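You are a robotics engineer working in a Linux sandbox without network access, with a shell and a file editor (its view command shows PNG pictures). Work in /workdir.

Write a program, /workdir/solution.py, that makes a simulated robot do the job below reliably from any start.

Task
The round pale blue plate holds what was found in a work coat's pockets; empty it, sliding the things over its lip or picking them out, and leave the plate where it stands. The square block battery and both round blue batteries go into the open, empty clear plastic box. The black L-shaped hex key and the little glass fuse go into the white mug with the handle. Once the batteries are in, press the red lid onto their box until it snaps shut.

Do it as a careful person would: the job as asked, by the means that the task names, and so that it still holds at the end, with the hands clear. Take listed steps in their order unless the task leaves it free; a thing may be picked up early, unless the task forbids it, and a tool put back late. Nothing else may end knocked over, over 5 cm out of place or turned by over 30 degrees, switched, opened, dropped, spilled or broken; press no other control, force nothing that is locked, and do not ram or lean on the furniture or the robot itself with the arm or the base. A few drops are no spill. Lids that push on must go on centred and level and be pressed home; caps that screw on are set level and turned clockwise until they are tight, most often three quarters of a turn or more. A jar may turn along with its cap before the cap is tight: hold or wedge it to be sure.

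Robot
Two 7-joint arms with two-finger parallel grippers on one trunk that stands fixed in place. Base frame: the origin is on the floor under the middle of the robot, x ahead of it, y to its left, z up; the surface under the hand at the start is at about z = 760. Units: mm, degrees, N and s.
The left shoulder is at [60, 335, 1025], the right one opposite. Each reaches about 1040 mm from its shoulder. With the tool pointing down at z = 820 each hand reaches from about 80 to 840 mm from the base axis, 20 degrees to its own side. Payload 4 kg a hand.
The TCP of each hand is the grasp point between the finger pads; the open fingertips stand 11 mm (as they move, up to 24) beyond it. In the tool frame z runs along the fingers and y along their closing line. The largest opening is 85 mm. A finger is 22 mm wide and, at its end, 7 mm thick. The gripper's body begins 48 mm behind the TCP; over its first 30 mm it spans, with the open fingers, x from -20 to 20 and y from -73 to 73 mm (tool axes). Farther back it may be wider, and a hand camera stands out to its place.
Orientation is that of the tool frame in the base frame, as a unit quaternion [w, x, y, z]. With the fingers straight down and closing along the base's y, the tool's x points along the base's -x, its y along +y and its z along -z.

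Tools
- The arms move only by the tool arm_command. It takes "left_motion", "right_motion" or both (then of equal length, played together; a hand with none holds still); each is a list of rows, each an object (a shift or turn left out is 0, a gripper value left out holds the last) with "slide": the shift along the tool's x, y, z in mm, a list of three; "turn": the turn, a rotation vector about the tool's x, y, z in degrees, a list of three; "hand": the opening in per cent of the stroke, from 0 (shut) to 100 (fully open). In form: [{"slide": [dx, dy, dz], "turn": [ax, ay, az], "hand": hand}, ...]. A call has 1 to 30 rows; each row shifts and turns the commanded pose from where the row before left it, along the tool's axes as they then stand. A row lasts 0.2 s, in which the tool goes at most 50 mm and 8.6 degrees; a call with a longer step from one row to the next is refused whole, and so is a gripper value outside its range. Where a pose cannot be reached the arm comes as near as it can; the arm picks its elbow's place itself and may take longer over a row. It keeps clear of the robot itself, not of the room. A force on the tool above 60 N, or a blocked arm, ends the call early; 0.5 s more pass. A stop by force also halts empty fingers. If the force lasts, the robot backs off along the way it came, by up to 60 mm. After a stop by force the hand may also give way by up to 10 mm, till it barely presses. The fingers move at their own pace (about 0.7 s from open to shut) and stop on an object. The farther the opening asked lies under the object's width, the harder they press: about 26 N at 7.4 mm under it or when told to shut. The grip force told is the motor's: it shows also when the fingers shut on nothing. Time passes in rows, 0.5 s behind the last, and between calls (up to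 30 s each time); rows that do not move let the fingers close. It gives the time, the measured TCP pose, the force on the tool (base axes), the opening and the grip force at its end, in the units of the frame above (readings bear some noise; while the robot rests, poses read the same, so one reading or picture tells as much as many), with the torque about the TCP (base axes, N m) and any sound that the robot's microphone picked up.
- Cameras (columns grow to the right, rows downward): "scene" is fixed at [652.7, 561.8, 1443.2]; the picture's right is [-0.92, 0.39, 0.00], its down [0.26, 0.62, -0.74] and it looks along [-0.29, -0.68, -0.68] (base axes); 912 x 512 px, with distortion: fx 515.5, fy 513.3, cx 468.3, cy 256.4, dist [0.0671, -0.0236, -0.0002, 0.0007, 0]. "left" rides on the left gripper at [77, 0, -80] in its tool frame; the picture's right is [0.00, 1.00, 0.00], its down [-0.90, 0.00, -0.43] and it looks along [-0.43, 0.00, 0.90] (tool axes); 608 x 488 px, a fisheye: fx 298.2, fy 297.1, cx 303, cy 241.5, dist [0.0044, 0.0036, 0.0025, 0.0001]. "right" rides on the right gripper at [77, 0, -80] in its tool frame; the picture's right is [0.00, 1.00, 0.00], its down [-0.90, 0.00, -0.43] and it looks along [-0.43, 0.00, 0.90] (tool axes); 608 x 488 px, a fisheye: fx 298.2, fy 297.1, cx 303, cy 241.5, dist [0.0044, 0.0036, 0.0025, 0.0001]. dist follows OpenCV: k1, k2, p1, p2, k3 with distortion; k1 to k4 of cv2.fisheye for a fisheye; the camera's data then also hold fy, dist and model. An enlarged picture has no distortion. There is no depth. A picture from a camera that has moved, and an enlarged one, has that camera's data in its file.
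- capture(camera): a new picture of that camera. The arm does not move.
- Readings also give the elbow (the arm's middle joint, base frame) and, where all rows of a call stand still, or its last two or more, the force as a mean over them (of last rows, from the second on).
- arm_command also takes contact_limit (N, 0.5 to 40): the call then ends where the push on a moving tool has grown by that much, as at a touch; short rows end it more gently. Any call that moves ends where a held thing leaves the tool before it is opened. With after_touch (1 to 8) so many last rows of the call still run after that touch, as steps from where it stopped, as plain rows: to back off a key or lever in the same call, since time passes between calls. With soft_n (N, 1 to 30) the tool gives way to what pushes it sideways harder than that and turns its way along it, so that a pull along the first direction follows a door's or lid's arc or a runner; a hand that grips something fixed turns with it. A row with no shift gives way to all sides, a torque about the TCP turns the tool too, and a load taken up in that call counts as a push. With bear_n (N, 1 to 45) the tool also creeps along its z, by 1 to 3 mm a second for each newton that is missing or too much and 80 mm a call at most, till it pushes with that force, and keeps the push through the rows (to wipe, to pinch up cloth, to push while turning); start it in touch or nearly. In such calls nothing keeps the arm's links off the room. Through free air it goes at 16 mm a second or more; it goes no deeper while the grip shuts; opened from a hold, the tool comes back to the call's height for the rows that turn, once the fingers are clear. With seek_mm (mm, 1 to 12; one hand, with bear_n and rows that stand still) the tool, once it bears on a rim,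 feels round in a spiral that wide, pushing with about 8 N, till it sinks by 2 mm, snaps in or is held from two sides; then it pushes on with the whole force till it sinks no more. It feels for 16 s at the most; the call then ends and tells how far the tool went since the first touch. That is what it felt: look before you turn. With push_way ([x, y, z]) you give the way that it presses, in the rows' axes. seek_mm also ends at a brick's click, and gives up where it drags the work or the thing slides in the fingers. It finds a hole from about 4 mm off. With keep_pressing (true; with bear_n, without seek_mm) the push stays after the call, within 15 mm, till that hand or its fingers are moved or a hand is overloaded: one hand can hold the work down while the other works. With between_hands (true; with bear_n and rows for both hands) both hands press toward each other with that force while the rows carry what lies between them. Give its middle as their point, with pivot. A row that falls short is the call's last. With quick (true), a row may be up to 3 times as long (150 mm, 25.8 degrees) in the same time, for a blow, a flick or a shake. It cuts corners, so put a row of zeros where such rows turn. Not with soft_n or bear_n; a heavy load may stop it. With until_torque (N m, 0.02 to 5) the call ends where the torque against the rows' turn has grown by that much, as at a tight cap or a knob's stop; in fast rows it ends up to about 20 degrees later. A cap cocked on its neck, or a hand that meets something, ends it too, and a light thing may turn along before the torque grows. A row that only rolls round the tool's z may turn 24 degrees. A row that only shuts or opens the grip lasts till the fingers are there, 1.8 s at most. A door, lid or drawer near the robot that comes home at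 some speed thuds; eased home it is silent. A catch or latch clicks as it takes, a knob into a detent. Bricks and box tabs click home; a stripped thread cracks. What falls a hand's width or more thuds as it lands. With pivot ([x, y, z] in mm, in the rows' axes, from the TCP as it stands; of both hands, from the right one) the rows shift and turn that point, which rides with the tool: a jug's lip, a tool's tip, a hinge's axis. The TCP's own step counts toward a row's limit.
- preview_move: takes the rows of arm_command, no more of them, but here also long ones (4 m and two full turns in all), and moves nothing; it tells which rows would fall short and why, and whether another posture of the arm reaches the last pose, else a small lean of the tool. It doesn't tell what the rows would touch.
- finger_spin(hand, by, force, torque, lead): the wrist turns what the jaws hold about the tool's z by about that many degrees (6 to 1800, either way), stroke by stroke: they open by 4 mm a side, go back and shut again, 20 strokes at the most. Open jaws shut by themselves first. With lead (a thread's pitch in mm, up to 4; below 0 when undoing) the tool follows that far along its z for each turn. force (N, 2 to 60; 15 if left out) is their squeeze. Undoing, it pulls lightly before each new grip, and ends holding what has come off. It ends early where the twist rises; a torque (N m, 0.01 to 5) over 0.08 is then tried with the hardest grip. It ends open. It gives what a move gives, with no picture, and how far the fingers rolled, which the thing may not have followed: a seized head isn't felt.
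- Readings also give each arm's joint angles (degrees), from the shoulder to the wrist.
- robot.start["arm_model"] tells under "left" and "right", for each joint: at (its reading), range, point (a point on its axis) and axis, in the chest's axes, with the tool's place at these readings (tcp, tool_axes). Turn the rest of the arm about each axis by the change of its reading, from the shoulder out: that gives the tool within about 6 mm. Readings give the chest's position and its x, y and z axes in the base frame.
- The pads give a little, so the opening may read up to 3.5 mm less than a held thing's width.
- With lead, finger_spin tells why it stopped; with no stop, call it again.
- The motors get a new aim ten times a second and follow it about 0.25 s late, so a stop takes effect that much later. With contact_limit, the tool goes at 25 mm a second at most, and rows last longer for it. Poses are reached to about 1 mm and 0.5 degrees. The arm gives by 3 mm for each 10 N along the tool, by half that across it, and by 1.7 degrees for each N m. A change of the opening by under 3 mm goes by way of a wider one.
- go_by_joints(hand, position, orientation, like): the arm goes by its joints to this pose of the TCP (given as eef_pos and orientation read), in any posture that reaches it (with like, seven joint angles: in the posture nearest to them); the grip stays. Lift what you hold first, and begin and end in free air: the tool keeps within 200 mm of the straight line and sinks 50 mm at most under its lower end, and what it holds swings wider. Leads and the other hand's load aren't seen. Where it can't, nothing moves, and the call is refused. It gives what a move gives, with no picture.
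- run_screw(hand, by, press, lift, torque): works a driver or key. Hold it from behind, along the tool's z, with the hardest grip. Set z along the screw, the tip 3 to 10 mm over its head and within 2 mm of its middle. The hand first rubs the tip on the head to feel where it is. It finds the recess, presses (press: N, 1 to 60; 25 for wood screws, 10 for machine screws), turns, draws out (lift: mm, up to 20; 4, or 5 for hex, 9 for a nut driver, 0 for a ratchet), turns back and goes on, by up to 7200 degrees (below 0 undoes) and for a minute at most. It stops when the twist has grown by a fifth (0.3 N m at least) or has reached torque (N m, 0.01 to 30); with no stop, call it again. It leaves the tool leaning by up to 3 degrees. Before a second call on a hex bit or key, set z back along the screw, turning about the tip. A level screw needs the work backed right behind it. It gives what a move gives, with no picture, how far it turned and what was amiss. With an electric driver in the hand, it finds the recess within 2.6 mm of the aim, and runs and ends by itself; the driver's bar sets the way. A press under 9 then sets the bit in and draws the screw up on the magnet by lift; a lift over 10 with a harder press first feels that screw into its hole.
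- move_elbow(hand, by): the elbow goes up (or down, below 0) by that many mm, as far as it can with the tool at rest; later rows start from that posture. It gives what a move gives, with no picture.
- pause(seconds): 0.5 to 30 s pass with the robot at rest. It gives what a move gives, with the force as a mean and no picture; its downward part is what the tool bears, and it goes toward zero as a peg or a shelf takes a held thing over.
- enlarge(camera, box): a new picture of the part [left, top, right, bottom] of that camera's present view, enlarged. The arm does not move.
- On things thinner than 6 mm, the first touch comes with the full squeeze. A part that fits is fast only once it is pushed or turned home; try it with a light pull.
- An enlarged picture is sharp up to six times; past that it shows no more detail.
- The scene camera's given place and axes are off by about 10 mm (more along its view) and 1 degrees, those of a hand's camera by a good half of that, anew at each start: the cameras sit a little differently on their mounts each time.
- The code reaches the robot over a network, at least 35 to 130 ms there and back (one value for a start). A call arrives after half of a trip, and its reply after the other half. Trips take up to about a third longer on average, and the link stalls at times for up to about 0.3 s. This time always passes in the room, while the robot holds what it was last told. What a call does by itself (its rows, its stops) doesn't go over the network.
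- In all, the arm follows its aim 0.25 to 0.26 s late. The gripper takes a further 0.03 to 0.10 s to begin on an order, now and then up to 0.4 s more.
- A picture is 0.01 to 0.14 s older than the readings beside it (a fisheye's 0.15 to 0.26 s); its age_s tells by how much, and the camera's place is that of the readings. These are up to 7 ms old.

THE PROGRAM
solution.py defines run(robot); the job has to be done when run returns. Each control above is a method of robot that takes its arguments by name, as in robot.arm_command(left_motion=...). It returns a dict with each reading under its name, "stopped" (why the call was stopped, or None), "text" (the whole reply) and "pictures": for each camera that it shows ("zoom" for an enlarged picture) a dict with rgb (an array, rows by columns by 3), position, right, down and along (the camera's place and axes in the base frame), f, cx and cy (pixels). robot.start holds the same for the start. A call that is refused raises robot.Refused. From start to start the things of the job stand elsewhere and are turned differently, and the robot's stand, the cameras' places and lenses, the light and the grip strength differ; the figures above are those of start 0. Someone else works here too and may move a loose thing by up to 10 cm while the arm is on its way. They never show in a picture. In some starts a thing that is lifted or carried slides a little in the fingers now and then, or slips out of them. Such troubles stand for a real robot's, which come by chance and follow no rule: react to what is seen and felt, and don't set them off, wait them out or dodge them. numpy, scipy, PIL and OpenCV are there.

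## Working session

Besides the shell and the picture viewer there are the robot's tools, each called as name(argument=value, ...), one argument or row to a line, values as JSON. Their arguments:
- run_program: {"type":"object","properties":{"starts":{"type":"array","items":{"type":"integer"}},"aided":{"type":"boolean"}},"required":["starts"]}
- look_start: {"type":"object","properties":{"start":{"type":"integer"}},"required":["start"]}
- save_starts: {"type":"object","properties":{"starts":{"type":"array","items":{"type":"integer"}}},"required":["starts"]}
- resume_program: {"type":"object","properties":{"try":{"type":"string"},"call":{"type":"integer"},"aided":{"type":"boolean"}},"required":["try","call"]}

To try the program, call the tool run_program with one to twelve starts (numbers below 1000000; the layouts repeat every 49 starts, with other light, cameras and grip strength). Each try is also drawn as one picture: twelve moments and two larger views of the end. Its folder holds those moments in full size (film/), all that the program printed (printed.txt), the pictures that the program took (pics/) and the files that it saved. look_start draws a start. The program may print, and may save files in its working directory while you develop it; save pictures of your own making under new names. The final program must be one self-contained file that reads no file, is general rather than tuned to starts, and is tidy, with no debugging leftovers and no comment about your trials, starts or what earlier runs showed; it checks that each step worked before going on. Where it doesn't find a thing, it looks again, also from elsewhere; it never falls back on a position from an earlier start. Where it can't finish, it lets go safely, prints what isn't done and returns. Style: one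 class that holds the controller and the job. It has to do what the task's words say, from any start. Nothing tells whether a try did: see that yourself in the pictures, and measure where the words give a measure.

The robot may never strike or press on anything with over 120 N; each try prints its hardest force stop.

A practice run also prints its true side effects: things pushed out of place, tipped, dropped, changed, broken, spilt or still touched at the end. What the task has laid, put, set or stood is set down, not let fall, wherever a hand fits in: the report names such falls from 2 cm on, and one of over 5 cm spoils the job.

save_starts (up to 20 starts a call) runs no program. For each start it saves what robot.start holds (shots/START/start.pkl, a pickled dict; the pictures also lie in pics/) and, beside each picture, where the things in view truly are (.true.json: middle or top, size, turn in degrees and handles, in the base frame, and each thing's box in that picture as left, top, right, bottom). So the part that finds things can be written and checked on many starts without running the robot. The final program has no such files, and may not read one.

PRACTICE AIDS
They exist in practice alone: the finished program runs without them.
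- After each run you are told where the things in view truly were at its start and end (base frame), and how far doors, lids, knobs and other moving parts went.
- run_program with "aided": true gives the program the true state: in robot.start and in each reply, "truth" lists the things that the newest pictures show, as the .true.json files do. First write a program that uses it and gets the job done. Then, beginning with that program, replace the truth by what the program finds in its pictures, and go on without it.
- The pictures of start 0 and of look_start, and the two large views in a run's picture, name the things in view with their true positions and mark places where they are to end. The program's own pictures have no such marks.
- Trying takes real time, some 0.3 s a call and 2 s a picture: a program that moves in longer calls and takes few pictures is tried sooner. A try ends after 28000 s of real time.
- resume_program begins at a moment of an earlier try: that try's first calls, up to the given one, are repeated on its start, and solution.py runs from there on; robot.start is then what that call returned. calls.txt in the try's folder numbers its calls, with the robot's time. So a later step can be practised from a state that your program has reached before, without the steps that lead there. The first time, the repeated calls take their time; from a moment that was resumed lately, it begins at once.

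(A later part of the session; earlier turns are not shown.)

```bash
cd /workdir; cat dev/p_head.py dev/p_vis.py dev/p_move.py 2>/dev/null || ls dev
```

```text
"""Empty the pocket plate: batteries into the box, fuse and key into the mug, lid onto the box.

Units are mm, degrees and N in the base frame. A tool attitude is (yaw, pitch): at (0, 0) the
fingers point down and the camera is on the robot's side; a positive pitch raises the camera.
"""
from itertools import combinations, product
from types import SimpleNamespace

import cv2
import numpy as np
from scipy.optimize import least_squares
from scipy.spatial.transform import Rotation

TABLE = 760.0
CLEAR = TABLE + 155             # the TCP's height on its ways over the bench
UP = np.array([0.0, 0.0, 1.0])
SIDE = {'left': 1, 'right': -1}
STROKE = 85.0
TIP = 24.0                      # from the TCP to the ends of nearly shut fingers
FINGER = 11.0                   # half of a finger's width
SHOULDER = np.array([60.0, 335.0, 1025.0])
UPPER_ARM, FOREARM, WRIST = 420.8, 314.3, 309.5
MAST = 150.0                    # how far the wrist stays from the mast between the arms
EASY_JOINTS = np.array([165, 118, 165, 138, 165, 108, 160])
EASY_YAW = 115.0                # the middle of the left wrist's range; the right one's is the opposite
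CAMERA = np.array([77.0, 0.0, -80.0])

# Shapes of the things; heights count from what they stand on.
PLATE = SimpleNamespace(radius=113.0, rim=28.0, floor=4.3, flat=65.0, slope=0.48)
MUG = SimpleNamespace(radius=39.8, rim=95.0, floor=7.0, handle=70.0)
BOX = SimpleNamespace(length=161.2, width=90.0, corner=26.5, rim=60.6, floor=4.0)
LID = SimpleNamespace(length=171.5, width=98.0, corner=32.0, top=27.0, recess=23.0, skirt=10.0,
                      border=12.0, pinch=42.5, seated=4.6, tab=3.5)
CELL = (50.0, 14.0, 14.0)
FUSE = (32.0, 6.3, 6.3)
KEY = (95.0, 36.0, 5.0)
PROP = SimpleNamespace(bend=52.0, slope=22.0, grip=22.0)    # the key as it lies over the plate's lip
NAMES = {'cell': 'the round batteries', 'block': 'the block battery', 'fuse': 'the glass fuse',
         'key': 'the hex key'}
HOMES = {'cell': 'box', 'block': 'box', 'fuse': 'mug', 'key': 'mug'}
SURE = 0.6                      # share of an outline that has to lie on edges


def heading(yaw):
    """Level unit vector that is turned by yaw from the x axis."""
    return np.array([np.cos(np.radians(yaw)), np.sin(np.radians(yaw)), 0.0])


def spin(yaw, pitch=0.0, roll=0.0):
    return Rotation.from_euler('ZYX', [yaw, pitch, roll], degrees=True).as_matrix()


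def attitude(yaw, pitch=0.0, roll=0.0):
    """The tool's axes, as columns."""
    return spin(yaw, pitch, roll) @ np.diag([-1.0, 1.0, -1.0])


def angles_of(axes):
    """Yaw, pitch and roll of the tool's axes."""
    return Rotation.from_matrix(axes @ attitude(0)).as_euler('ZYX', degrees=True)


def easy_yaw(hand, yaw):
    """The yaw or its opposite, whichever keeps the wrist farther from its stops."""
    return nearest(yaw, SIDE[hand] * EASY_YAW, 180)


def nearest(angle, to, period=360.0):
    """The angle, give or take whole periods, that lies nearest to another."""
    return to + (angle - to + period / 2) % period - period / 2


def at_height(point, z):
    return np.array([point[0], point[1], z], float)


def level_span(vectors):
    return np.hypot(vectors[..., 0], vectors[..., 1])


def apart(a, b):
    """Level distance between two points."""
    return float(np.hypot(a[0] - b[0], a[1] - b[1]))


def on_plane(eye, directions, z):
    """Where lines from an eye reach a height."""
    return eye + directions * (z - eye[2]) / directions[..., 2:]


def lattice(*spans):
    """All combinations of the given coordinates, one point to a row."""
    return np.stack(np.meshgrid(*spans, indexing='ij'), -1).reshape(-1, len(spans)).astype(float)


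def floor_grid(middle, reach, step):
    """A level square of points round a middle; its rows run along x, its columns along y."""
    span = np.arange(-round(reach / step), round(reach / step) + 1) * step
    return (middle + lattice(span, span, [0])).reshape(len(span), len(span), 3)


def posture(hand, place, angles):
    """Joint angles for a tool pose with the elbow at its highest, and the span up to the wrist."""
    side, axes = SIDE[hand], attitude(*angles)
    reach = place - WRIST * axes[:, 2] - SHOULDER * [1, side, 1]
    span = np.linalg.norm(reach)
    cosines = [(span ** 2 + UPPER_ARM ** 2 - FOREARM ** 2) / (2 * UPPER_ARM * span),
               (span ** 2 - UPPER_ARM ** 2 - FOREARM ** 2) / (2 * UPPER_ARM * FOREARM)]
    rise, elbow = np.degrees(np.arccos(np.clip(cosines, -1, 1)))
    bearing = np.degrees(np.arctan2(reach[1], reach[0]))
    lean = np.degrees(np.arccos(reach[2] / span)) - rise
    wrist = spin(bearing, lean + elbow).T @ axes @ spin(180)
    twist, bend, roll = Rotation.from_matrix(wrist).as_euler('ZYZ', degrees=True)
    if abs(twist) > 90:
        twist, bend, roll = nearest(twist, 0, 180), -bend, nearest(roll + 180, 0)
    return np.array([-side * bearing, lean, 0, elbow, side * twist, bend, side * roll]), span


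def strain(hand, place, angles):
    """By how far a pose lies outside the arm's comfortable reach."""
    joints, span = posture(hand, place, angles)
    near_mast = max(0.0, MAST - level_span(place - WRIST * attitude(*angles)[:, 2]))
    return max(0.0, span - 720) + near_mast + 3 * np.maximum(0, np.abs(joints) - EASY_JOINTS).sum()


def clash(place, angles, opening, points):
    """How far the deepest of the points reaches into the room that the hand and its camera need."""
    axes, half = attitude(*angles), opening / 2
    lowest = place[2] + TIP * axes[2, 2] - FINGER * abs(axes[2, 0])
    local = (points - place) @ axes
    local = local[(points[:, 2] > lowest) | (local[:, 2] < 0)]
    behind = TIP - local[:, 2]
    gaps = np.maximum(np.abs(local[:, 0]) - np.interp(behind, [35, 36, 72, 100], [FINGER, 22, 22, 40]),
                      np.abs(local[:, 1]) - np.interp(behind, [25, 45, 72], [half + 8, half + 33, 73]))
    return -np.minimum(gaps - 2.5, np.linalg.norm(local - CAMERA, axis=1) - 30).min(initial=0)


def remount(view, mount):
    """Set a view's camera pose: the one told, with the mount's three shifts and three turns."""
    place, axes = view.told
    view.place = place + axes @ mount[:3]
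    view.axes = axes @ Rotation.from_rotvec(mount[3:], degrees=True).as_matrix()


def project(view, points):
    """Pixels of points in a hand camera's fisheye picture."""
    local = (points - view.place) @ view.axes
    off = np.hypot(local[..., 0], local[..., 1]) + 1e-9
    angle = np.arctan2(off, local[..., 2])
    bent = angle * np.polyval([*view.dist[::-1], 1.0], np.minimum(angle, 1.6) ** 2)
    return local[..., :2] * (bent / off)[..., None] * view.focal + view.centre


def rays(view, pixels):
    """Directions in which a hand camera sees the pixels."""
    flat = (pixels - view.centre) / view.focal
    bent = np.linalg.norm(flat, axis=-1) + 1e-9
    angle = bent
    for _ in range(5):
        angle = bent / np.polyval([*view.dist[::-1], 1.0], angle ** 2)
    local = np.concatenate([flat * (np.sin(angle) / bent)[..., None], np.cos(angle)[..., None]], -1)
    return local @ view.axes.T


def sample(image, pixels):
    """Values of an image at an array of pixels, zero outside it."""
    grid = pixels.reshape(-1, pixels.shape[-2], 2).astype(np.float32)
    values = cv2.remap(image, grid, None, cv2.INTER_LINEAR, borderMode=cv2.BORDER_CONSTANT)
    return values.reshape(pixels.shape[:-1] + image.shape[2:])


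def unhidden(view):
    """1 where the picture shows the room, 0 where the gripper or the lens's rim hides it."""
    free = np.zeros(view.rgb.shape[:2], np.float32)
    cv2.circle(free, np.rint(view.centre).astype(int), 310, 1.0, -1)
    place, axes = view.tool
    half, tip = view.opening / 2, TIP + 2 - 13 * (view.opening / STROKE) ** 3
    finger = np.array([(13, half - 1, tip), (13, half + 9, tip), (14, half + 19, -8), (20, half + 23, -26),
                       (22, 80, -62), (22, 80, -90), (22, 8, -90), (14, half - 2, -25), (-13, half - 1, -15),
                       (-13, half - 1, tip)])
    for side in (1, -1):
        corners = project(view, place + (finger * [1, side, 1]) @ axes.T)
        cv2.fillPoly(free, [np.rint(corners).astype(np.int32)], 0.0)
    free[-65:] = free[:3] = free[:, :3] = free[:, -3:] = 0
    return free


def disc(width):
    return cv2.getStructuringElement(cv2.MORPH_ELLIPSE, (int(width) | 1,) * 2)


def tones(view, tint):
    """Measures of colour that do not depend on how bright the light is; 'battery' runs from -1 to 1."""
    logs = np.log(cv2.GaussianBlur(view.rgb.astype(np.float32), (0, 0), 0.6) + 8) - np.float32(tint)
    red, green, blue = cv2.split(logs)
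    violet = blue - green - 0.12 * np.maximum(blue - red, 0)
    over_print = disc(8 * view.focal[0] / max(view.place[2] - TABLE - 30, 100))
    battery = cv2.morphologyEx(cv2.morphologyEx(violet, cv2.MORPH_OPEN, disc(3)), cv2.MORPH_CLOSE, over_print)
    lid = np.clip(red - green + np.minimum(blue - green, 0), 0, 0.6)
    return {'blue': blue - red, 'red': lid, 'grey': -np.abs(blue - red + 0.1),
            'pale': logs.min(axis=2), 'dark': -logs.max(axis=2), 'battery': np.clip((battery - 0.16) / 0.06, -1, 1)}


def outline(tone, length, width, corner, rings=((0, 0),), spacing=4.0):
    """A rounded block as rings of (height, inset), with the tone that is stronger inside than round it."""
    points, normals = [], []
    for quarter, (across, along) in enumerate([(length, width), (width, length)] * 2):
        straight = np.arange(spacing / 2, along - 2 * corner, spacing) - along / 2 + corner
        arc = np.linspace(0, 90, int(corner * np.pi / 2 / spacing) + 2)[:-1]
        outward = np.array([heading(0)] * len(straight) + [heading(angle) for angle in arc])
        core = np.c_[np.full(len(outward), across / 2 - corner),
                     np.r_[straight, np.full(len(arc), along / 2 - corner)], np.zeros(len(outward))]
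        points.append((core + corner * outward) @ spin(90 * quarter).T)
        normals.append(outward @ spin(90 * quarter).T)
    points, normals = np.vstack(points), np.vstack(normals)
    return SimpleNamespace(tone=tone, normals=normals, yaws=[0] if length == width else range(0, 180, 3),
                           rings=np.array([points + height * UP - inset * normals for height, inset in rings]))


OUTLINES = {
    'plate': outline('blue', 2 * PLATE.radius, 2 * PLATE.radius, PLATE.radius),
    'mug': outline('pale', 2 * MUG.radius, 2 * MUG.radius, MUG.radius, ((0, 0), (5 - MUG.rim, 1)), 3),
    'box': outline('pale', BOX.length, BOX.width, BOX.corner),
    'lid': outline('red', LID.length, LID.width, LID.corner, ((0, 4), (-1.2, 1.2), (-4, 0), (-16, 0))),
}

# The ways in which a battery can lie: its kind, its size and the outline of its blue part.
BATTERIES = [('cell', CELL, outline('battery', 39, 14, 1, ((0, 0), (5, 2), (-5, 2)), 2.5)),
             ('block', (26, 18, 48), outline('battery', 26, 18, 2, ((21, 0), (-24, 0)), 2.5)),
             ('block', (48, 26, 18), outline('battery', 45, 26, 2, ((9, 0), (-9, 0)), 2.5)),
             ('block', (48, 18, 26), outline('battery', 45, 18, 2, ((13, 0), (-13, 0)), 2.5))]


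def stroke(start, end, flank, ends_there):
    """Points and weights that add up to 1 along a thin line, and to less if it is wider or runs on."""
    spine = np.linspace([*start, 0], [*end, 0], 8)
    along = (spine[-1] - spine[0]) / np.linalg.norm(spine[-1] - spine[0])
    across = np.cross(UP, along)
    points = [spine + offset * across for offset in (1, -1, flank, -flank)]
    points.append(spine[-1] + np.linspace(5, 9, 8)[:, None] * along)
    return np.vstack(points), np.repeat([0.5, 0.5, -0.5, -0.5, -0.8 * ends_there], 8) / 8


def key_strokes(side):
    """The hex key round the middle of its long leg; the bend lies ahead, the short leg to one side."""
    half = KEY[0] / 2
    return [stroke((-3, 0), (2 - half, 0), 6, True), stroke((0, 0), (half - 11, 0), 6, False),
            stroke((half - 2.5, 9 * side), (half - 2.5, (KEY[1] - 5) * side), 6, True)]


SHAFTS = {'fuse': outline('dark', FUSE[0], 6.8, 1, spacing=2.5), 'key': outline('dark', KEY[0], 5.5, 1, spacing=2.5)}
STROKES = {'fuse': {1: [stroke((3 * end, 0), (14.5 * end, 0), 6.5, True) for end in (1, -1)]},
           'key': {side: key_strokes(side) for side in (1, -1)}}


def stand_out(values, seen, level, width=13):
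    """0 to 1: how far a map rises above its surroundings in narrow marks, measured by a level."""
    around = cv2.morphologyEx(np.where(seen, values, 99), cv2.MORPH_OPEN, disc(width))
    return np.tanh(np.maximum(values - around, 0) / level)


def rating(parts):
    """How well all strokes of a figure match."""
    return (np.mean(parts, axis=0) + np.min(parts, axis=0)) / 2


def correlate(values, points, weights):
    """For each cell of a map, the weighted sum of the cells that lie at the points from it."""
    cells = np.rint(points[:, :2]).astype(int)
    low = np.minimum(cells.min(axis=0), 0)
    kernel = np.zeros(np.maximum(cells.max(axis=0), 0) - low + 1, np.float32)
    np.add.at(kernel, tuple((cells - low).T), weights)
    return cv2.filter2D(values, -1, kernel, anchor=(-low[1], -low[0]), borderType=cv2.BORDER_CONSTANT)


def chart(views, images, grid):
    """The mean of what the views' images show at the grid's points."""
    pixels = [project(view, grid) for view in views]
    seen = [sample(view.free, at) for view, at in zip(views, pixels)]
    total = sum(sample(image, at) * part for image, at, part in zip(images, pixels, seen))
    return total / np.maximum(sum(seen), 1e-3)


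def yaw_of(axes):
    return float(np.degrees(np.arctan2(axes[1, 0], axes[0, 0])))


def silhouette(shape, at, axes, eye):
    """Points and outward normals of the edge that a shape shows to an eye."""
    eye = (eye - at) @ axes
    flat = eye + (shape.rings - eye) * (eye[2] / (eye[2] - shape.rings[..., 2:]))
    outermost = np.argmax(np.sum(flat * shape.normals, axis=2), axis=0)
    return at + shape.rings[outermost, np.arange(len(outermost))] @ axes.T, shape.normals @ axes.T


def scan_outline(views, shape, middle, reach):
    """The place at the middle's height and the yaw at which a level outline meets the most edges."""
    step, size = 2.0, np.linalg.norm(shape.rings[0], axis=1).max() + 2
    grid = floor_grid(middle, reach + size, step)
    field, count = np.zeros((2, *grid.shape[:2]), np.float32), 0.5
    for view in views:
        pixels = project(view, grid)
        slope = -np.array(np.gradient(cv2.GaussianBlur(sample(view.tones[shape.tone], pixels), (0, 0), 0.8)))
        seen = cv2.erode(sample(view.free, pixels), None)
        field += seen * slope / (np.hypot(*slope) + 0.05)
        count = count + seen
    field, near, finds = np.float32(field / count), np.linalg.norm(grid - middle, axis=2) <= reach, []
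    for yaw in shape.yaws:
        points, normals = shape.rings[0] @ spin(yaw).T / step, shape.normals @ spin(yaw).T
        score = near * sum(correlate(field[axis], points, normals[:, axis]) for axis in (0, 1))
        finds.append((score.max(), grid[np.unravel_index(score.argmax(), score.shape)], yaw))
    return max(finds, key=lambda find: find[0])[1:]


def fit_outline(views, shape, at, axes, freedom, reaches=(5, 3, 2, 2)):
    """Draw a pose to the edges in the views, within its freedom to shift along and turn about its axes.

    Gives the place, the axes and the share of the outline in sight that lies on an edge.
    """
    own = np.kron(np.eye(2), axes)
    change, stiffness = np.zeros(6), own @ np.diag(2.0 / np.square(freedom)) @ own.T
    for reach in reaches:
        rows, gaps, strengths = [], [], []
        for view in views:
            points, normals = silhouette(shape, at, axes, view.place)
            steps = np.linspace(-reach, reach, 33)
            pixels = project(view, points[:, None] + normals[:, None] * steps[:, None])
            slope = -np.gradient(sample(view.tones[shape.tone], pixels), axis=1)
            slope /= np.linalg.norm(pixels[:, 17] - pixels[:, 16], axis=1)[:, None]
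            peak = np.argmax(slope * (1 - 0.4 * (steps / reach) ** 2), axis=1)
            strength = slope[np.arange(len(peak)), peak]
            crest = np.maximum(slope - 0.6 * strength[:, None], 1e-9) * (abs(steps - steps[peak, None]) < 1.5)
            edges = points + normals * (crest @ steps / crest.sum(axis=1))[:, None]
            across = np.cross(edges - view.place, np.cross(axes[:, 2], normals))
            across /= np.linalg.norm(across, axis=1)[:, None]
            seen = sample(view.free, pixels).min(axis=1) > 0.99
            rows.append(np.c_[across, np.radians(np.cross(points - at, across))][seen])
            gaps.append(np.sum(across * (edges - points), axis=1)[seen])
            strengths.append(strength[seen])
        rows, gaps, strengths = np.vstack(rows), np.concatenate(gaps), np.concatenate(strengths)
        step = np.zeros(6)
        for slack in (reach, reach / 2, reach / 4, reach / 4):
            weighted = rows.T * np.clip(strengths / 0.08, 0, 1) / (1 + ((gaps - rows @ step) / slack) ** 2) ** 2
            step = np.linalg.solve(weighted @ rows + stiffness, weighted @ gaps - stiffness @ change)
        change += step
        at, axes = at + step[:3], Rotation.from_rotvec(step[3:], degrees=True).as_matrix() @ axes
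    on_edge = (strengths > 0.03) & (abs(gaps - rows @ step) < 1.2)
    return at, axes, on_edge.sum() / max(len(on_edge), 0.5 * len(shape.normals))


def find_outline(kind, views, middle, reach):
    """The best match for the plate, mug, box or lid within reach of a middle. Only the lid may lie tilted."""
    at, yaw = scan_outline(views, OUTLINES[kind], middle, reach)
    rise, tilt, reaches = (10, 8, (12, 8, 5, 3, 2, 2)) if kind == 'lid' else (3, 0.01, (5, 3, 2, 2))
    at, axes, share = fit_outline(views, OUTLINES[kind], at, spin(yaw), [20, 20, rise, tilt, tilt, 20], reaches)
    return SimpleNamespace(at=at, axes=axes, yaw=yaw_of(axes), share=share)


def body(thing):
    """Points that cover a small thing's top."""
    length, width, height = thing.size
    if thing.kind == 'key':
        flat = np.vstack([lattice(np.arange(0, length, 2.0), [-2.5, 2.5]),
                          lattice([length - 5, length], thing.side * np.arange(0, width - 2, 2.0))]) - [length / 2, 0]
    else:
        flat = lattice(np.linspace(-length / 2, length / 2, 25), np.linspace(-width / 2, width / 2, 7))
    return thing.at + np.c_[flat, np.full(len(flat), height / 2)] @ spin(thing.yaw).T


class Job:
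    """Drives the arms, finds the things in the hand cameras' pictures and does the job."""

    def __init__(self, robot):
        self.robot = robot
        self.reading = dict(robot.start)
        self.snapped = False
        self.mount = {hand: np.zeros(6) for hand in SIDE}
        self.tint = {hand: np.zeros(3) for hand in SIDE}
        self.survey = []
        self.plate = self.box = self.mug = self.lid = self.lid_home = None
        self.contents = {'box': 0.0, 'mug': 0.0}
        self.held = {}
        self.misses = []
        self.leans = []
        self.unseen = []
        self.losses = []

    # ------------------------------------------------------------------ arms

    def call(self, control, **arguments):
        reply = getattr(self.robot, control)(**arguments)
        self.reading.update(reply)
        if any(line.startswith('heard') and 'snap' in line for line in reply['text'].splitlines()):
            self.snapped = True
        return reply

    def place(self, hand):
        return np.array(self.reading[hand + '_eef_pos'], float)

    def axes(self, hand):
        w, x, y, z = self.reading[hand + '_orientation']
        return Rotation.from_quat([x, y, z, w]).as_matrix()

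    def angles(self, hand):
        return angles_of(self.axes(hand))

    def width(self, hand):
        return self.reading[hand + '_width']

    def move_hands(self, goals, step=45.0, **options):
        """Straight moves to {hand: (place, angles)}; gives the reason for a stop, or None."""
        legs = {}
        for hand, (place, angles) in goals.items():
            start = self.angles(hand)
            end = start if angles is None else nearest(np.r_[angles, 0.0][:3], start)
            legs[hand] = place - self.place(hand), start, end
        count = max(max(np.linalg.norm(shift) / step, np.linalg.norm(end - start) / 7.5, 1)
                    for shift, start, end in legs.values())
        count = int(np.ceil(count))
        motions = {}
        for hand, (shift, start, end) in legs.items():
            frames = [attitude(*between) for between in np.linspace(start, end, count + 1)]
            motions[hand] = [{'slide': (a.T @ shift / count).tolist(),
                              'turn': Rotation.from_matrix(a.T @ b).as_rotvec(degrees=True).tolist()}
                             for a, b in zip(frames, frames[1:])]
        for first in range(0, count, 22):
            rows = {hand + '_motion': motion[first:first + 22] for hand, motion in motions.items()}
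            stopped = self.call('arm_command', **rows, **options)['stopped']
            if stopped:
                return stopped
        return None

    def move(self, hand, place, angles=None, **options):
        return self.move_hands({hand: (np.asarray(place, float), angles)}, **options)

    def shift(self, hand, by, **options):
        return self.move(hand, self.place(hand) + by, **options)

    def settle(self, hand, place, angles=None, within=0.9, **options):
        """Move, then trim until the measured place is right; tells whether it got there."""
        if self.move(hand, place, angles, **options):
            return False
        for _ in range(3):
            error = place - self.place(hand)
            if np.linalg.norm(error) < within or self.shift(hand, 0.7 * error):
                break
        return np.linalg.norm(place - self.place(hand)) < within + 2

    def swing(self, hand, place, angles):
        """Go through free air into the elbow-up posture, so that no joint winds up to its stop."""
        x, y, z, w = Rotation.from_matrix(attitude(*angles)).as_quat()
        try:
            return self.call('go_by_joints', hand=hand, position=place.tolist(), orientation=[w, x, y, z],
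                             like=np.clip(posture(hand, place, angles)[0], -170, 170).tolist())['stopped']
        except self.robot.Refused:
            start, end = self.angles(hand), np.r_[angles, 0.0][:3]
            halfway = (nearest(start, [EASY_YAW * SIDE[hand], 0, 0]) + nearest(end, [EASY_YAW * SIDE[hand], 0, 0])) / 2
            return (self.move(hand, (self.place(hand) + place) / 2, halfway, step=35)
                    or self.move(hand, place, angles, step=35))

    def travel(self, hand, place, angles, height=CLEAR, opening=None):
        """Go to a pose by way of a height that clears the bench; tells whether it got there."""
        here = self.place(hand)
        far = apart(here, place) > 25 or abs(nearest(angles[0] - self.angles(hand)[0], 0)) > 20
        if far and here[2] < height - 10 and self.move(hand, at_height(here, height), step=30):
            return False
        if opening is not None and abs(self.width(hand) - opening) > 1.5:
            self.grip(hand, opening)
        if far and self.swing(hand, at_height(place, max(height, place[2])), angles):
            return False
        if (not far or place[2] < height) and self.move(hand, place, angles, step=30):
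            return False
        askew = Rotation.from_matrix(self.axes(hand).T @ attitude(*angles)).magnitude()
        return np.linalg.norm(place - self.place(hand)) < 12 and np.degrees(askew) < 6

    def lower(self, hand, z, past, limit=2.5, step=1.0):
        """Go down, by `past` beyond z at most, until the tool touches; gives the height over z.

        A stop well above z is tried once more, as the force's noise can pass for a touch.
        """
        goal = at_height(self.place(hand), z - past)
        for _ in range(2):
            stopped = self.move(hand, goal, step=step, contact_limit=limit)
            if not stopped or 'left the tool' in stopped or self.place(hand)[2] < z + 1.2:
                break
        return self.place(hand)[2] - z

    def grip(self, hand, opening):
        row = {'hand': float(np.clip(100 * opening / STROKE, 0, 100))}
        self.call('arm_command', **{hand + '_motion': [row]})
        return self.width(hand)

    def take(self, hand, grasp):
        """Shut the fingers and lift a little; tells whether the thing came along, else backs off."""
        self.grip(hand, grasp.squeeze)
        self.held[hand], grasp.felt_at = grasp, self.place(hand)
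        grasp.taken = self.place(hand), self.axes(hand)
        if self.holds(hand):
            self.shift(hand, 20 * UP, step=6)
        return self.holds(hand) or self.give_up(hand, grasp)

    def give_up(self, hand, grasp):
        """Leave a thing and note the grasp as one that failed."""
        self.misses.append(grasp)
        self.let_go(hand, grasp.opening)
        self.shift(hand, 60 * UP, step=15)
        return False

    def holds(self, hand):
        """Whether the fingers, squeezed anew if slack, still have their thing; notes about where it was lost."""
        if hand not in self.held:
            return False
        grasp = self.held[hand]
        if self.reading[hand + '_gripper_force'] < 4:
            self.grip(hand, grasp.squeeze)
        back, grasp.felt_at = grasp.felt_at - self.place(hand), self.place(hand)
        if abs(self.width(hand) - grasp.across) > 2.5 or self.reading[hand + '_gripper_force'] < 4:
            del self.held[hand]
            self.losses.append(at_height(self.place(hand) + back * 90 / max(level_span(back), 180), TABLE))
        return hand in self.held

    def let_go(self, hand, opening):
        self.held.pop(hand, None)
        self.grip(hand, opening)

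    def park(self, hand):
        """Take a hand up and to its own side, out of the other one's way."""
        place = np.array([400.0, 380.0 * SIDE[hand], 1050.0])
        if np.linalg.norm(place - self.place(hand)) > 20:
            self.travel(hand, place, (SIDE[hand] * 90, 0), CLEAR + 50)
```

```bash
cd /workdir; cat dev/p_see0.py dev/p_see1.py dev/p_see2.py
```

```text
    # --------------------------------------------------------------- cameras

    def view_of(self, hand, picture):
        """A hand camera's picture with the poses of the camera and the tool."""
        view = SimpleNamespace(
            hand=hand, rgb=picture['rgb'], dist=np.array(picture['dist']),
            focal=np.array([picture['f'], picture['fy']]), centre=np.array([picture['cx'], picture['cy']]),
            told=(np.array(picture['position'], float),
                  np.stack([picture['right'], picture['down'], picture['along']], 1)),
            tool=(self.place(hand), self.axes(hand)), opening=self.width(hand))
        return self.develop(view)

    def develop(self, view):
        """Work what is known of the camera's mount and colour cast into a view."""
        remount(view, self.mount[view.hand])
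        view.free, view.tones = unhidden(view), tones(view, self.tint[view.hand])
        return view

    def look(self, *hands):
        """New views of the given hands' cameras, taken at rest."""
        self.call('pause', seconds=0.5)
        return [self.view_of(hand, self.call('capture', camera=hand)['pictures'][hand]) for hand in hands]

    def look_down(self, hand, target, height, aside=(0, 0), yaw=None):
        """A view from that height over a target; an empty hand opens to be out of the picture."""
        eye = target + height * UP + [aside[0], SIDE[hand] * aside[1], 0]
        yaws = [SIDE[hand] * turn for turn in (90, 135, 45, 180, 0)]
        leans = product(yaws if yaw is None else [yaw] + yaws, (20, 5, 35))
        place, angles = min(((eye - attitude(*lean) @ CAMERA, lean) for lean in leans),
                            key=lambda pose: strain(hand, *pose))
        self.travel(hand, place, angles, opening=None if self.holds(hand) else STROKE)
        return self.look(hand)

    def look_twice(self, hand, target, height):
        """Two views of a target, so that glare and tall things can be told from what lies there."""
        return self.look_down(hand, target, height, (0, 50)) + self.look_down(hand, target, height, (45, -25))

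    def find_plate(self):
        """Find the plate in the first pictures, or else from high over the bench."""
        views = [self.view_of(hand, self.robot.start['pictures'][hand]) for hand in SIDE]
        for x in (350, 550, None):
            plate = max((find_outline('plate', [view], np.array([450, 0, TABLE + PLATE.rim]), 400)
                         for view in views), key=lambda find: find.share)
            if plate.share > SURE:
                self.plate = at_height(plate.at, TABLE)
                return True
            if x:
                views = self.look_down('left', np.array([x, 150, TABLE]), 400)
        return False

    def survey_bench(self):
        """Look round with both hands; the views also tell how the cameras sit on their mounts."""
        spots = {'left': self.plate + [40, 230, 0], 'right': self.plate + [10, -150, 0]}
        for x, y, z, yaw, pitch in ((0, 30, 250, 90, 20), (0, 0, 180, 45, 5), (30, 0, 220, 15, 20),
                                    (30, 0, 270, 10, 0), (0, 0, 200, 100, -8), (-20, 0, 170, 135, 10),
                                    (-30, 0, 230, 180, -5)):
            goals = {hand: (spot + [x, SIDE[hand] * y, z], (SIDE[hand] * yaw, pitch))
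                     for hand, spot in spots.items()}
            if self.survey:
                self.move_hands(goals)
            else:
                for hand in sorted(SIDE, key=lambda hand: SIDE[hand] * self.place(hand)[1]):
                    self.travel(hand, *goals[hand])
            self.survey += self.look(*SIDE)
        for hand, spot in spots.items():
            views = [view for view in self.survey if view.hand == hand]
            self.calibrate(hand, views, spot)
            self.balance(hand, views)
        self.survey = [self.develop(view) for view in self.survey]
        self.plate = at_height(find_outline('plate', self.survey, self.plate + PLATE.rim * UP, 130).at, TABLE)

    def find_site(self, kind, height):
        """Find the box, mug or lid in the survey, or else from high over either side of the plate."""
        views = self.survey
        for aside in (180, -180, -320, 320, None):
            site = find_outline(kind, views, self.plate + height * UP, 450)
            if site.share > SURE:
                setattr(self, kind, site)
                return True
            if aside:
                spot = self.plate + [0, aside, 0]
                views = self.look_twice(self.take_turn(spot), spot, 300)
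        return False

    def calibrate(self, hand, views, spot):
        """Find the mount's error that makes the rays to the same specks of the bench meet."""
        sift = cv2.SIFT_create(1500, contrastThreshold=0.015, enable_precise_upscale=True)
        grid, specks, pairs = floor_grid(spot, 300, 0.9), [], []
        for view in views:
            pixels = project(view, grid)
            marks, codes = sift.detectAndCompute(sample(cv2.cvtColor(view.rgb, cv2.COLOR_RGB2GRAY), pixels),
                                                 (sample(view.free, pixels) > 0.99).astype(np.uint8))
            places = grid[0, 0] + [[0.9 * mark.pt[1], 0.9 * mark.pt[0], 0] for mark in marks]
            specks.append((view, places, codes))
        for (a, places_a, codes_a), (b, places_b, codes_b) in combinations(specks, 2):
            same = np.array([(best.queryIdx, best.trainIdx) for best, second
                             in cv2.BFMatcher().knnMatch(codes_a, codes_b, 2)
                             if best.distance < 0.75 * second.distance], int).reshape(-1, 2)
            places_a, places_b = places_a[same[:, 0]], places_b[same[:, 1]]
            near = np.linalg.norm(places_a - places_b, axis=1) < 35
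            pairs.append((a, b, project(a, places_a[near]), project(b, places_b[near])))

        def misses(mount):
            gaps = []
            for view in views:
                remount(view, mount)
            for a, b, pixels_a, pixels_b in pairs:
                ray_a, ray_b, base = rays(a, pixels_a), rays(b, pixels_b), b.place - a.place
                scale = np.hypot(*(np.linalg.norm(np.cross(base, ray), axis=1) for ray in (ray_a, ray_b)))
                gaps.append(a.focal[0] * (np.cross(ray_a, ray_b) @ base) / scale)
            return np.concatenate([*gaps, mount / [20, 20, 20, 2, 2, 2]])

        for slack in (2.0, 0.3):
            self.mount[hand] = least_squares(misses, self.mount[hand], loss='cauchy', f_scale=slack).x

    def balance(self, hand, views):
        """Take the camera's colour cast from the plate."""
        grid = floor_grid(self.plate + 10 * UP, 65, 4)
        colours = np.concatenate([sample(view.rgb, project(view, grid))[sample(view.free, project(view, grid)) > 0.99]
                                  for view in views])
        logs = np.log(colours + 8.0)
        self.tint[hand] = np.median(logs - logs[:, 1:2], axis=0) - [-0.17, 0, 0.09]

    def update(self, kind, hand, views):
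        """See where the box, mug or lid is now, from higher up if need be; tells whether it has stayed."""
        before = getattr(self, kind)
        found = max((find_outline(kind, views, before.at, reach) for reach in (6, 130)), key=lambda find: find.share)
        stayed = found.share > SURE
        for height, reach in ((220, 200), (320, 450)):
            if found.share <= SURE:
                found = find_outline(kind, self.look_twice(hand, before.at, height), before.at, reach)
        if found.share > SURE:
            setattr(self, kind, found)
        turned = kind != 'mug' and abs(nearest(found.yaw - before.yaw, 0, 180)) > 15
        return stayed and apart(found.at, before.at) < 15 and not turned

    # ---------------------------------------------------------- small things

    def ground(self, points):
        """Height of the plate or the table under the points."""
        radius = level_span(points - self.plate)
        dish = PLATE.floor + PLATE.slope * np.maximum(0, radius - PLATE.flat)
        return TABLE + np.where(radius < PLATE.radius, dish, 0)

    def on_ground(self, points, lift):
        return np.concatenate([points[..., :2], self.ground(points)[..., None] + lift], axis=-1)

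    def at_large(self, points):
        """Which of the points lie neither in the box nor in the mug."""
        local = np.abs((points - self.box.at) @ self.box.axes)
        boxed = (local[..., 0] < BOX.length / 2 - 10) & (local[..., 1] < BOX.width / 2 - 8)
        return ~boxed & (level_span(points - self.mug.at) > MUG.radius)

    def fit_battery(self, views, masks, form, at, yaw):
        """A battery of one form drawn to its edges, rated by the blue area that it accounts for."""
        kind, size, shape = form
        axes, freedom = spin(yaw), [20, 20, 0.01, 0.01, 0.01, 40]
        for reaches in ((9, 6), (3, 2)):
            at, axes, _ = fit_outline(views, shape, self.on_ground(at, size[2] / 2), axes, freedom, reaches)
        thing = SimpleNamespace(kind=kind, size=size, form=form, at=at, yaw=yaw_of(axes), covers=[])
        areas, blues = [], []
        for view, mask in zip(views, masks):
            cover = np.zeros(mask.shape, np.uint8)
            corners = project(view, at + shape.rings.reshape(-1, 3) @ axes.T)
            cv2.fillConvexPoly(cover, cv2.convexHull(np.rint(corners).astype(np.int32)), 1)
            thing.covers.append(cv2.dilate(cover, None, iterations=3) > 0)
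            areas.append(mask[cover > 0].sum() * (np.linalg.norm(at - view.place) / view.focal[0]) ** 2)
            blues += list(view.tones['blue'][(cover > 0) & (mask > 0)])
        deep = np.clip((np.percentile(blues or [0], 70) - 0.88) / 0.15, -1, 1)
        thing.score = np.mean(areas) * (1 + 0.25 * (deep if kind == 'cell' else -deep))
        if kind == 'cell':
            ends = at + lattice([-27, -24, -22, 22, 24, 27], [-3, 0, 3], [2]) @ axes.T
            grey = chart(views, [view.tones['grey'] for view in views], ends.reshape(2, -1, 3))
            thing.at = at + 6 * axes[:, 0] * np.sign(grey[1].mean() - grey[0].mean())
        return thing

    def find_batteries(self, views, middle, reach, forms=BATTERIES):
        """The batteries within reach of a middle; the blue patches are accounted for one by one."""
        grid = self.on_ground(floor_grid(middle, reach + 30, 1.5), 12)
        near = (level_span(grid - middle) <= reach) & self.at_large(grid)
        masks, found = [view.tones['battery'] * (view.free > 0) for view in views], []
        for _ in range(6):
            share = chart(views, [np.maximum(mask, 0) for mask in masks], grid)
            share = cv2.GaussianBlur(share, (0, 0), 4) * near
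            if share.max() < 0.3:
                break
            seed = grid[np.unravel_index(share.argmax(), share.shape)]
            thing = max((self.fit_battery(views, masks, form, seed, yaw)
                         for form in forms for yaw in range(0, 180, 30)), key=lambda fit: fit.score)
            near &= np.linalg.norm(grid - seed, axis=2) > 8
            if thing.score > 150:
                if self.at_large(thing.at):
                    found.append(thing)
                for mask, cover in zip(masks, thing.covers):
                    mask[cover] = 0
        return found

    def marks(self, view, grid):
        """Two maps of the thin marks on the ground, the dark and the light grey ones; NaN where hidden."""
        pixels = project(view, grid)
        at_rim = on_plane(view.place, grid - view.place, TABLE + PLATE.rim)
        seen = sample(view.free * (cv2.dilate(view.tones['battery'], disc(9)) < 0), pixels) > 0.99
        seen &= ((level_span(grid - self.plate) < PLATE.radius - 10)
                 | (level_span(at_rim - self.plate) > PLATE.radius + 4))
        dark = stand_out(sample(view.tones['dark'], pixels), seen, 0.6)
        grey = stand_out(sample(view.tones['grey'], pixels), seen, 0.2)
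        black = cv2.dilate(cv2.morphologyEx(dark, cv2.MORPH_OPEN, disc(3)), disc(5))
        return np.where(seen, [dark, grey * np.clip((0.75 - black) / 0.25, 0, 1)], np.nan)

    def common_marks(self, views, grid):
        return np.nan_to_num(np.fmin.reduce([self.marks(view, grid) for view in views])).astype(np.float32)

    def find_thin(self, views, kind, middle, reach, yaws=None):
        """The fuse or the key within reach of a middle. Off the plate, only new marks count."""
        grid = self.on_ground(floor_grid(middle, reach + (65 if kind == 'key' else 30), 1.0), 3)
        layer, near = int(kind == 'fuse'), (level_span(grid - middle) <= reach) & self.at_large(grid)
        marks, off_plate = self.common_marks(views, grid)[layer], level_span(grid - self.plate) > PLATE.radius
        if (near & off_plate).any():
            old = np.array([self.marks(view, grid)[layer] for view in self.survey if view.hand == views[0].hand])
            old = np.nansum(old, axis=0) / np.maximum(np.isfinite(old).sum(axis=0), 1)
            marks = np.float32(np.maximum(marks - old * off_plate, 0))
        finds = []
        for side, strokes in STROKES[kind].items():
            for yaw in (range(0, 360, 4) if kind == 'key' else range(0, 180, 6)) if yaws is None else yaws:
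                parts = [correlate(marks, points @ spin(yaw).T, weights) for points, weights in strokes]
                if kind == 'key':       # a free end that lies over the plate's lip does not show in the maps
                    over_lip = off_plate != (level_span(grid - 35 * heading(yaw) - self.plate) > PLATE.radius)
                    parts[0] = np.maximum(parts[0], 0.35 * over_lip)
                score = near * rating(parts)
                finds.append((score.max(), side, np.unravel_index(score.argmax(), score.shape), yaw))
        score, side, cell, yaw = max(finds)
        at, axes, _ = fit_outline(views, SHAFTS[kind], grid[cell], spin(yaw), [0.5, 20, 0.01, 0.01, 0.01, 20], (3, 2))
        size = KEY if kind == 'key' else FUSE
        thing = SimpleNamespace(kind=kind, size=size, side=side, at=self.on_ground(at, size[2] / 2),
                                yaw=nearest(yaw_of(axes), yaw), score=score)
        return [thing] if score > 0.35 else []

    def obstacles(self, views, thing, batteries):
        """Groups of top points of all that the hand has to miss round a thing."""
        grid = self.on_ground(floor_grid(thing.at, 90, 1.0), 3)
        marked = cv2.morphologyEx(self.common_marks(views, grid).max(axis=0), cv2.MORPH_OPEN, disc(3)) > 0.5
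        thin = grid[::2, ::2][marked[::2, ::2]] + 3 * UP
        thin = thin[level_span(thin[:, None] - body(thing)).min(axis=1) > 6]
        lid = self.lid.at + OUTLINES['lid'].rings[0] @ self.lid.axes.T
        return [thin, lid, *(body(other) for other in batteries if other is not thing)]

    def walls(self):
        """Points on the sides of the box and the mug and on the plate's rim."""
        rims = [site.at + OUTLINES[kind].rings[0] @ site.axes.T
                for kind, site in (('box', self.box), ('mug', self.mug))]
        return np.vstack([self.plate + PLATE.rim * UP + OUTLINES['plate'].rings[0],
                          *(rim - depth * UP for rim in rims for depth in range(0, 80, 15))])

    def locate(self, hand, kind):
        """The easiest thing of a kind and its obstacles: from the plate, from where one was lost, or round there."""
        spots = [(self.plate, 210, 100)] + [(place, 230, 160) for place in self.losses[:-3:-1]]
        spots += [(self.plate + [x, y * SIDE[hand], 0], 300, 260) for x, y in ((0, 200), (80, -30))]
        for middle, height, reach in spots:
            views = self.look_twice(hand, middle, height)
            plate = find_outline('plate', views, self.plate + PLATE.rim * UP, 130)
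            if middle is self.plate and plate.share > SURE:
                middle = self.plate = at_height(plate.at, TABLE)
            batteries = self.find_batteries(views, middle, reach)
            things = ([thing for thing in batteries if thing.kind == kind] if HOMES[kind] == 'box'
                      else self.find_thin(views, kind, middle, reach))
            if things:
                return min(((thing, self.obstacles(views, thing, batteries)) for thing in things),
                           key=lambda find: self.best_grasp(hand, *find).cost)
        return None, None

    def find_again(self, views, thing):
        """A thing as it shows from close by, or None if it has gone."""
        if HOMES[thing.kind] == 'box':
            finds = self.find_batteries(views, thing.at, 12, [thing.form])
        else:
            finds = self.find_thin(views, thing.kind, thing.at, 12, thing.yaw + np.arange(-16, 17, 4))
        return min(finds, key=lambda find: apart(find.at, thing.at), default=None)

    def blue_in_box(self, views):
        """For each patch of 2 by 2 mm of the box's floor that has a battery on it, how far along it lies."""
        local = lattice(np.arange(-66, 67, 2), np.arange(-36, 37, 2), [BOX.floor + 12 - BOX.rim])
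        blue = chart(views, [view.tones['battery'] for view in views], self.box.at + local @ self.box.axes.T)
        return local[blue > 0, 0]

    def marks_in_mug(self, view):
        """Area of the narrow light marks on the mug's floor, of which an empty mug has none."""
        grid = floor_grid(self.mug.at + (MUG.floor + 3 - MUG.rim) * UP, 50, 1.0)
        light = cv2.morphologyEx(-sample(view.tones['dark'], project(view, grid)), cv2.MORPH_TOPHAT, disc(9))
        return np.sum((light > 0.1) & (level_span(grid - self.mug.at) < MUG.radius - 6))

    def arrived(self, hand, kind):
        """Look into the box or the mug, and tell whether there is more in it than before."""
        home = HOMES[kind]
        for _ in range(2):
            views = self.look_down(hand, getattr(self, home).at, 170, yaw=self.angles(hand)[0])
            if self.update(home, hand, views):
                break
        amount = 4 * len(self.blue_in_box(views)) if home == 'box' else self.marks_in_mug(views[0])
        grown = amount > self.contents[home] + {'fuse': 40, 'key': 85}.get(kind, 150)
        self.contents[home] = amount
        return grown

    @staticmethod
    def key_in_hand(view, grasp):
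        """The held key's points in the tool's axes, or None; it may have swung, rolled and slid between the pads."""
        (place, axes), (middle, frame), key = view.tool, grasp.key, grasp.thing
        marks = cv2.GaussianBlur(stand_out(view.tones['dark'], view.free > 0, 0.6, 29) * view.free, (0, 0), 1.5)
        changes = lattice(np.arange(-46, 47, 2), np.arange(-60, 61, 10), np.arange(-3, 19, 3))
        turns = frame @ Rotation.from_euler('YX', changes[:, :2], degrees=True).as_matrix()
        lever = (KEY[0] - PROP.grip) / 2
        middles = middle - lever * frame[:, 0] + (lever + changes[:, 2:]) * turns[:, :, 0]
        parts = [sample(marks, project(view, place + (middles[:, None] + points @ turns.swapaxes(1, 2)) @ axes.T))
                 @ weights for points, weights in STROKES['key'][key.side][1:]]
        scores = rating(parts) - np.abs(changes) @ [0.003, 0.001, 0.005]
        best, shape = scores.argmax(), (body(key) - key.at - KEY[2] / 2 * UP) @ spin(key.yaw)
        return middles[best] + shape @ turns[best].T if scores[best] > 0.2 else None

    def lid_on_its_back(self, view):
        """Whether the lid shows the dark groove that runs round the inside of its skirt."""
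        rim = OUTLINES['lid']
        inward = rim.rings[0][:, None] - rim.normals[:, None] * np.arange(-4, 16, 0.5)[:, None]
        pixels = project(view, self.lid.at + inward @ self.lid.axes.T)
        pixels = pixels[sample(view.free, pixels).min(axis=1) > 0.99]
        dark, red = sample(view.tones['dark'], pixels), sample(view.tones['red'], pixels)
        outside = np.minimum.accumulate(np.where(red > 0.25, dark, 9), axis=1)
        groove = dark - np.maximum(outside, dark[:, -8:].mean(axis=1, keepdims=True))
        return np.median(groove[:, :24].max(axis=1)) > 0.1

    @staticmethod
    def lid_in_hand(view, grasp):
        """The held lid's middle and axes in the tool's axes; it may have swung round the pinch."""
        (place, axes), (middle, frame) = view.tool, grasp.lid
        fits = []
        for swing in (0, -8, 8, -16, 16):
            turn = axes @ spin(0, swing)
            fits.append(fit_outline([view], OUTLINES['lid'], place + axes @ (TIP * UP) + turn @ (middle - TIP * UP),
                                    turn @ frame, [3, 0.5, 1, 0.3, 3, 0.3], (8, 5, 3, 2, 2)))
        at, turned, share = max(fits, key=lambda fit: round(fit[2], 1))
        return ((at - place) @ axes, axes.T @ turned) if share > SURE else grasp.lid
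```

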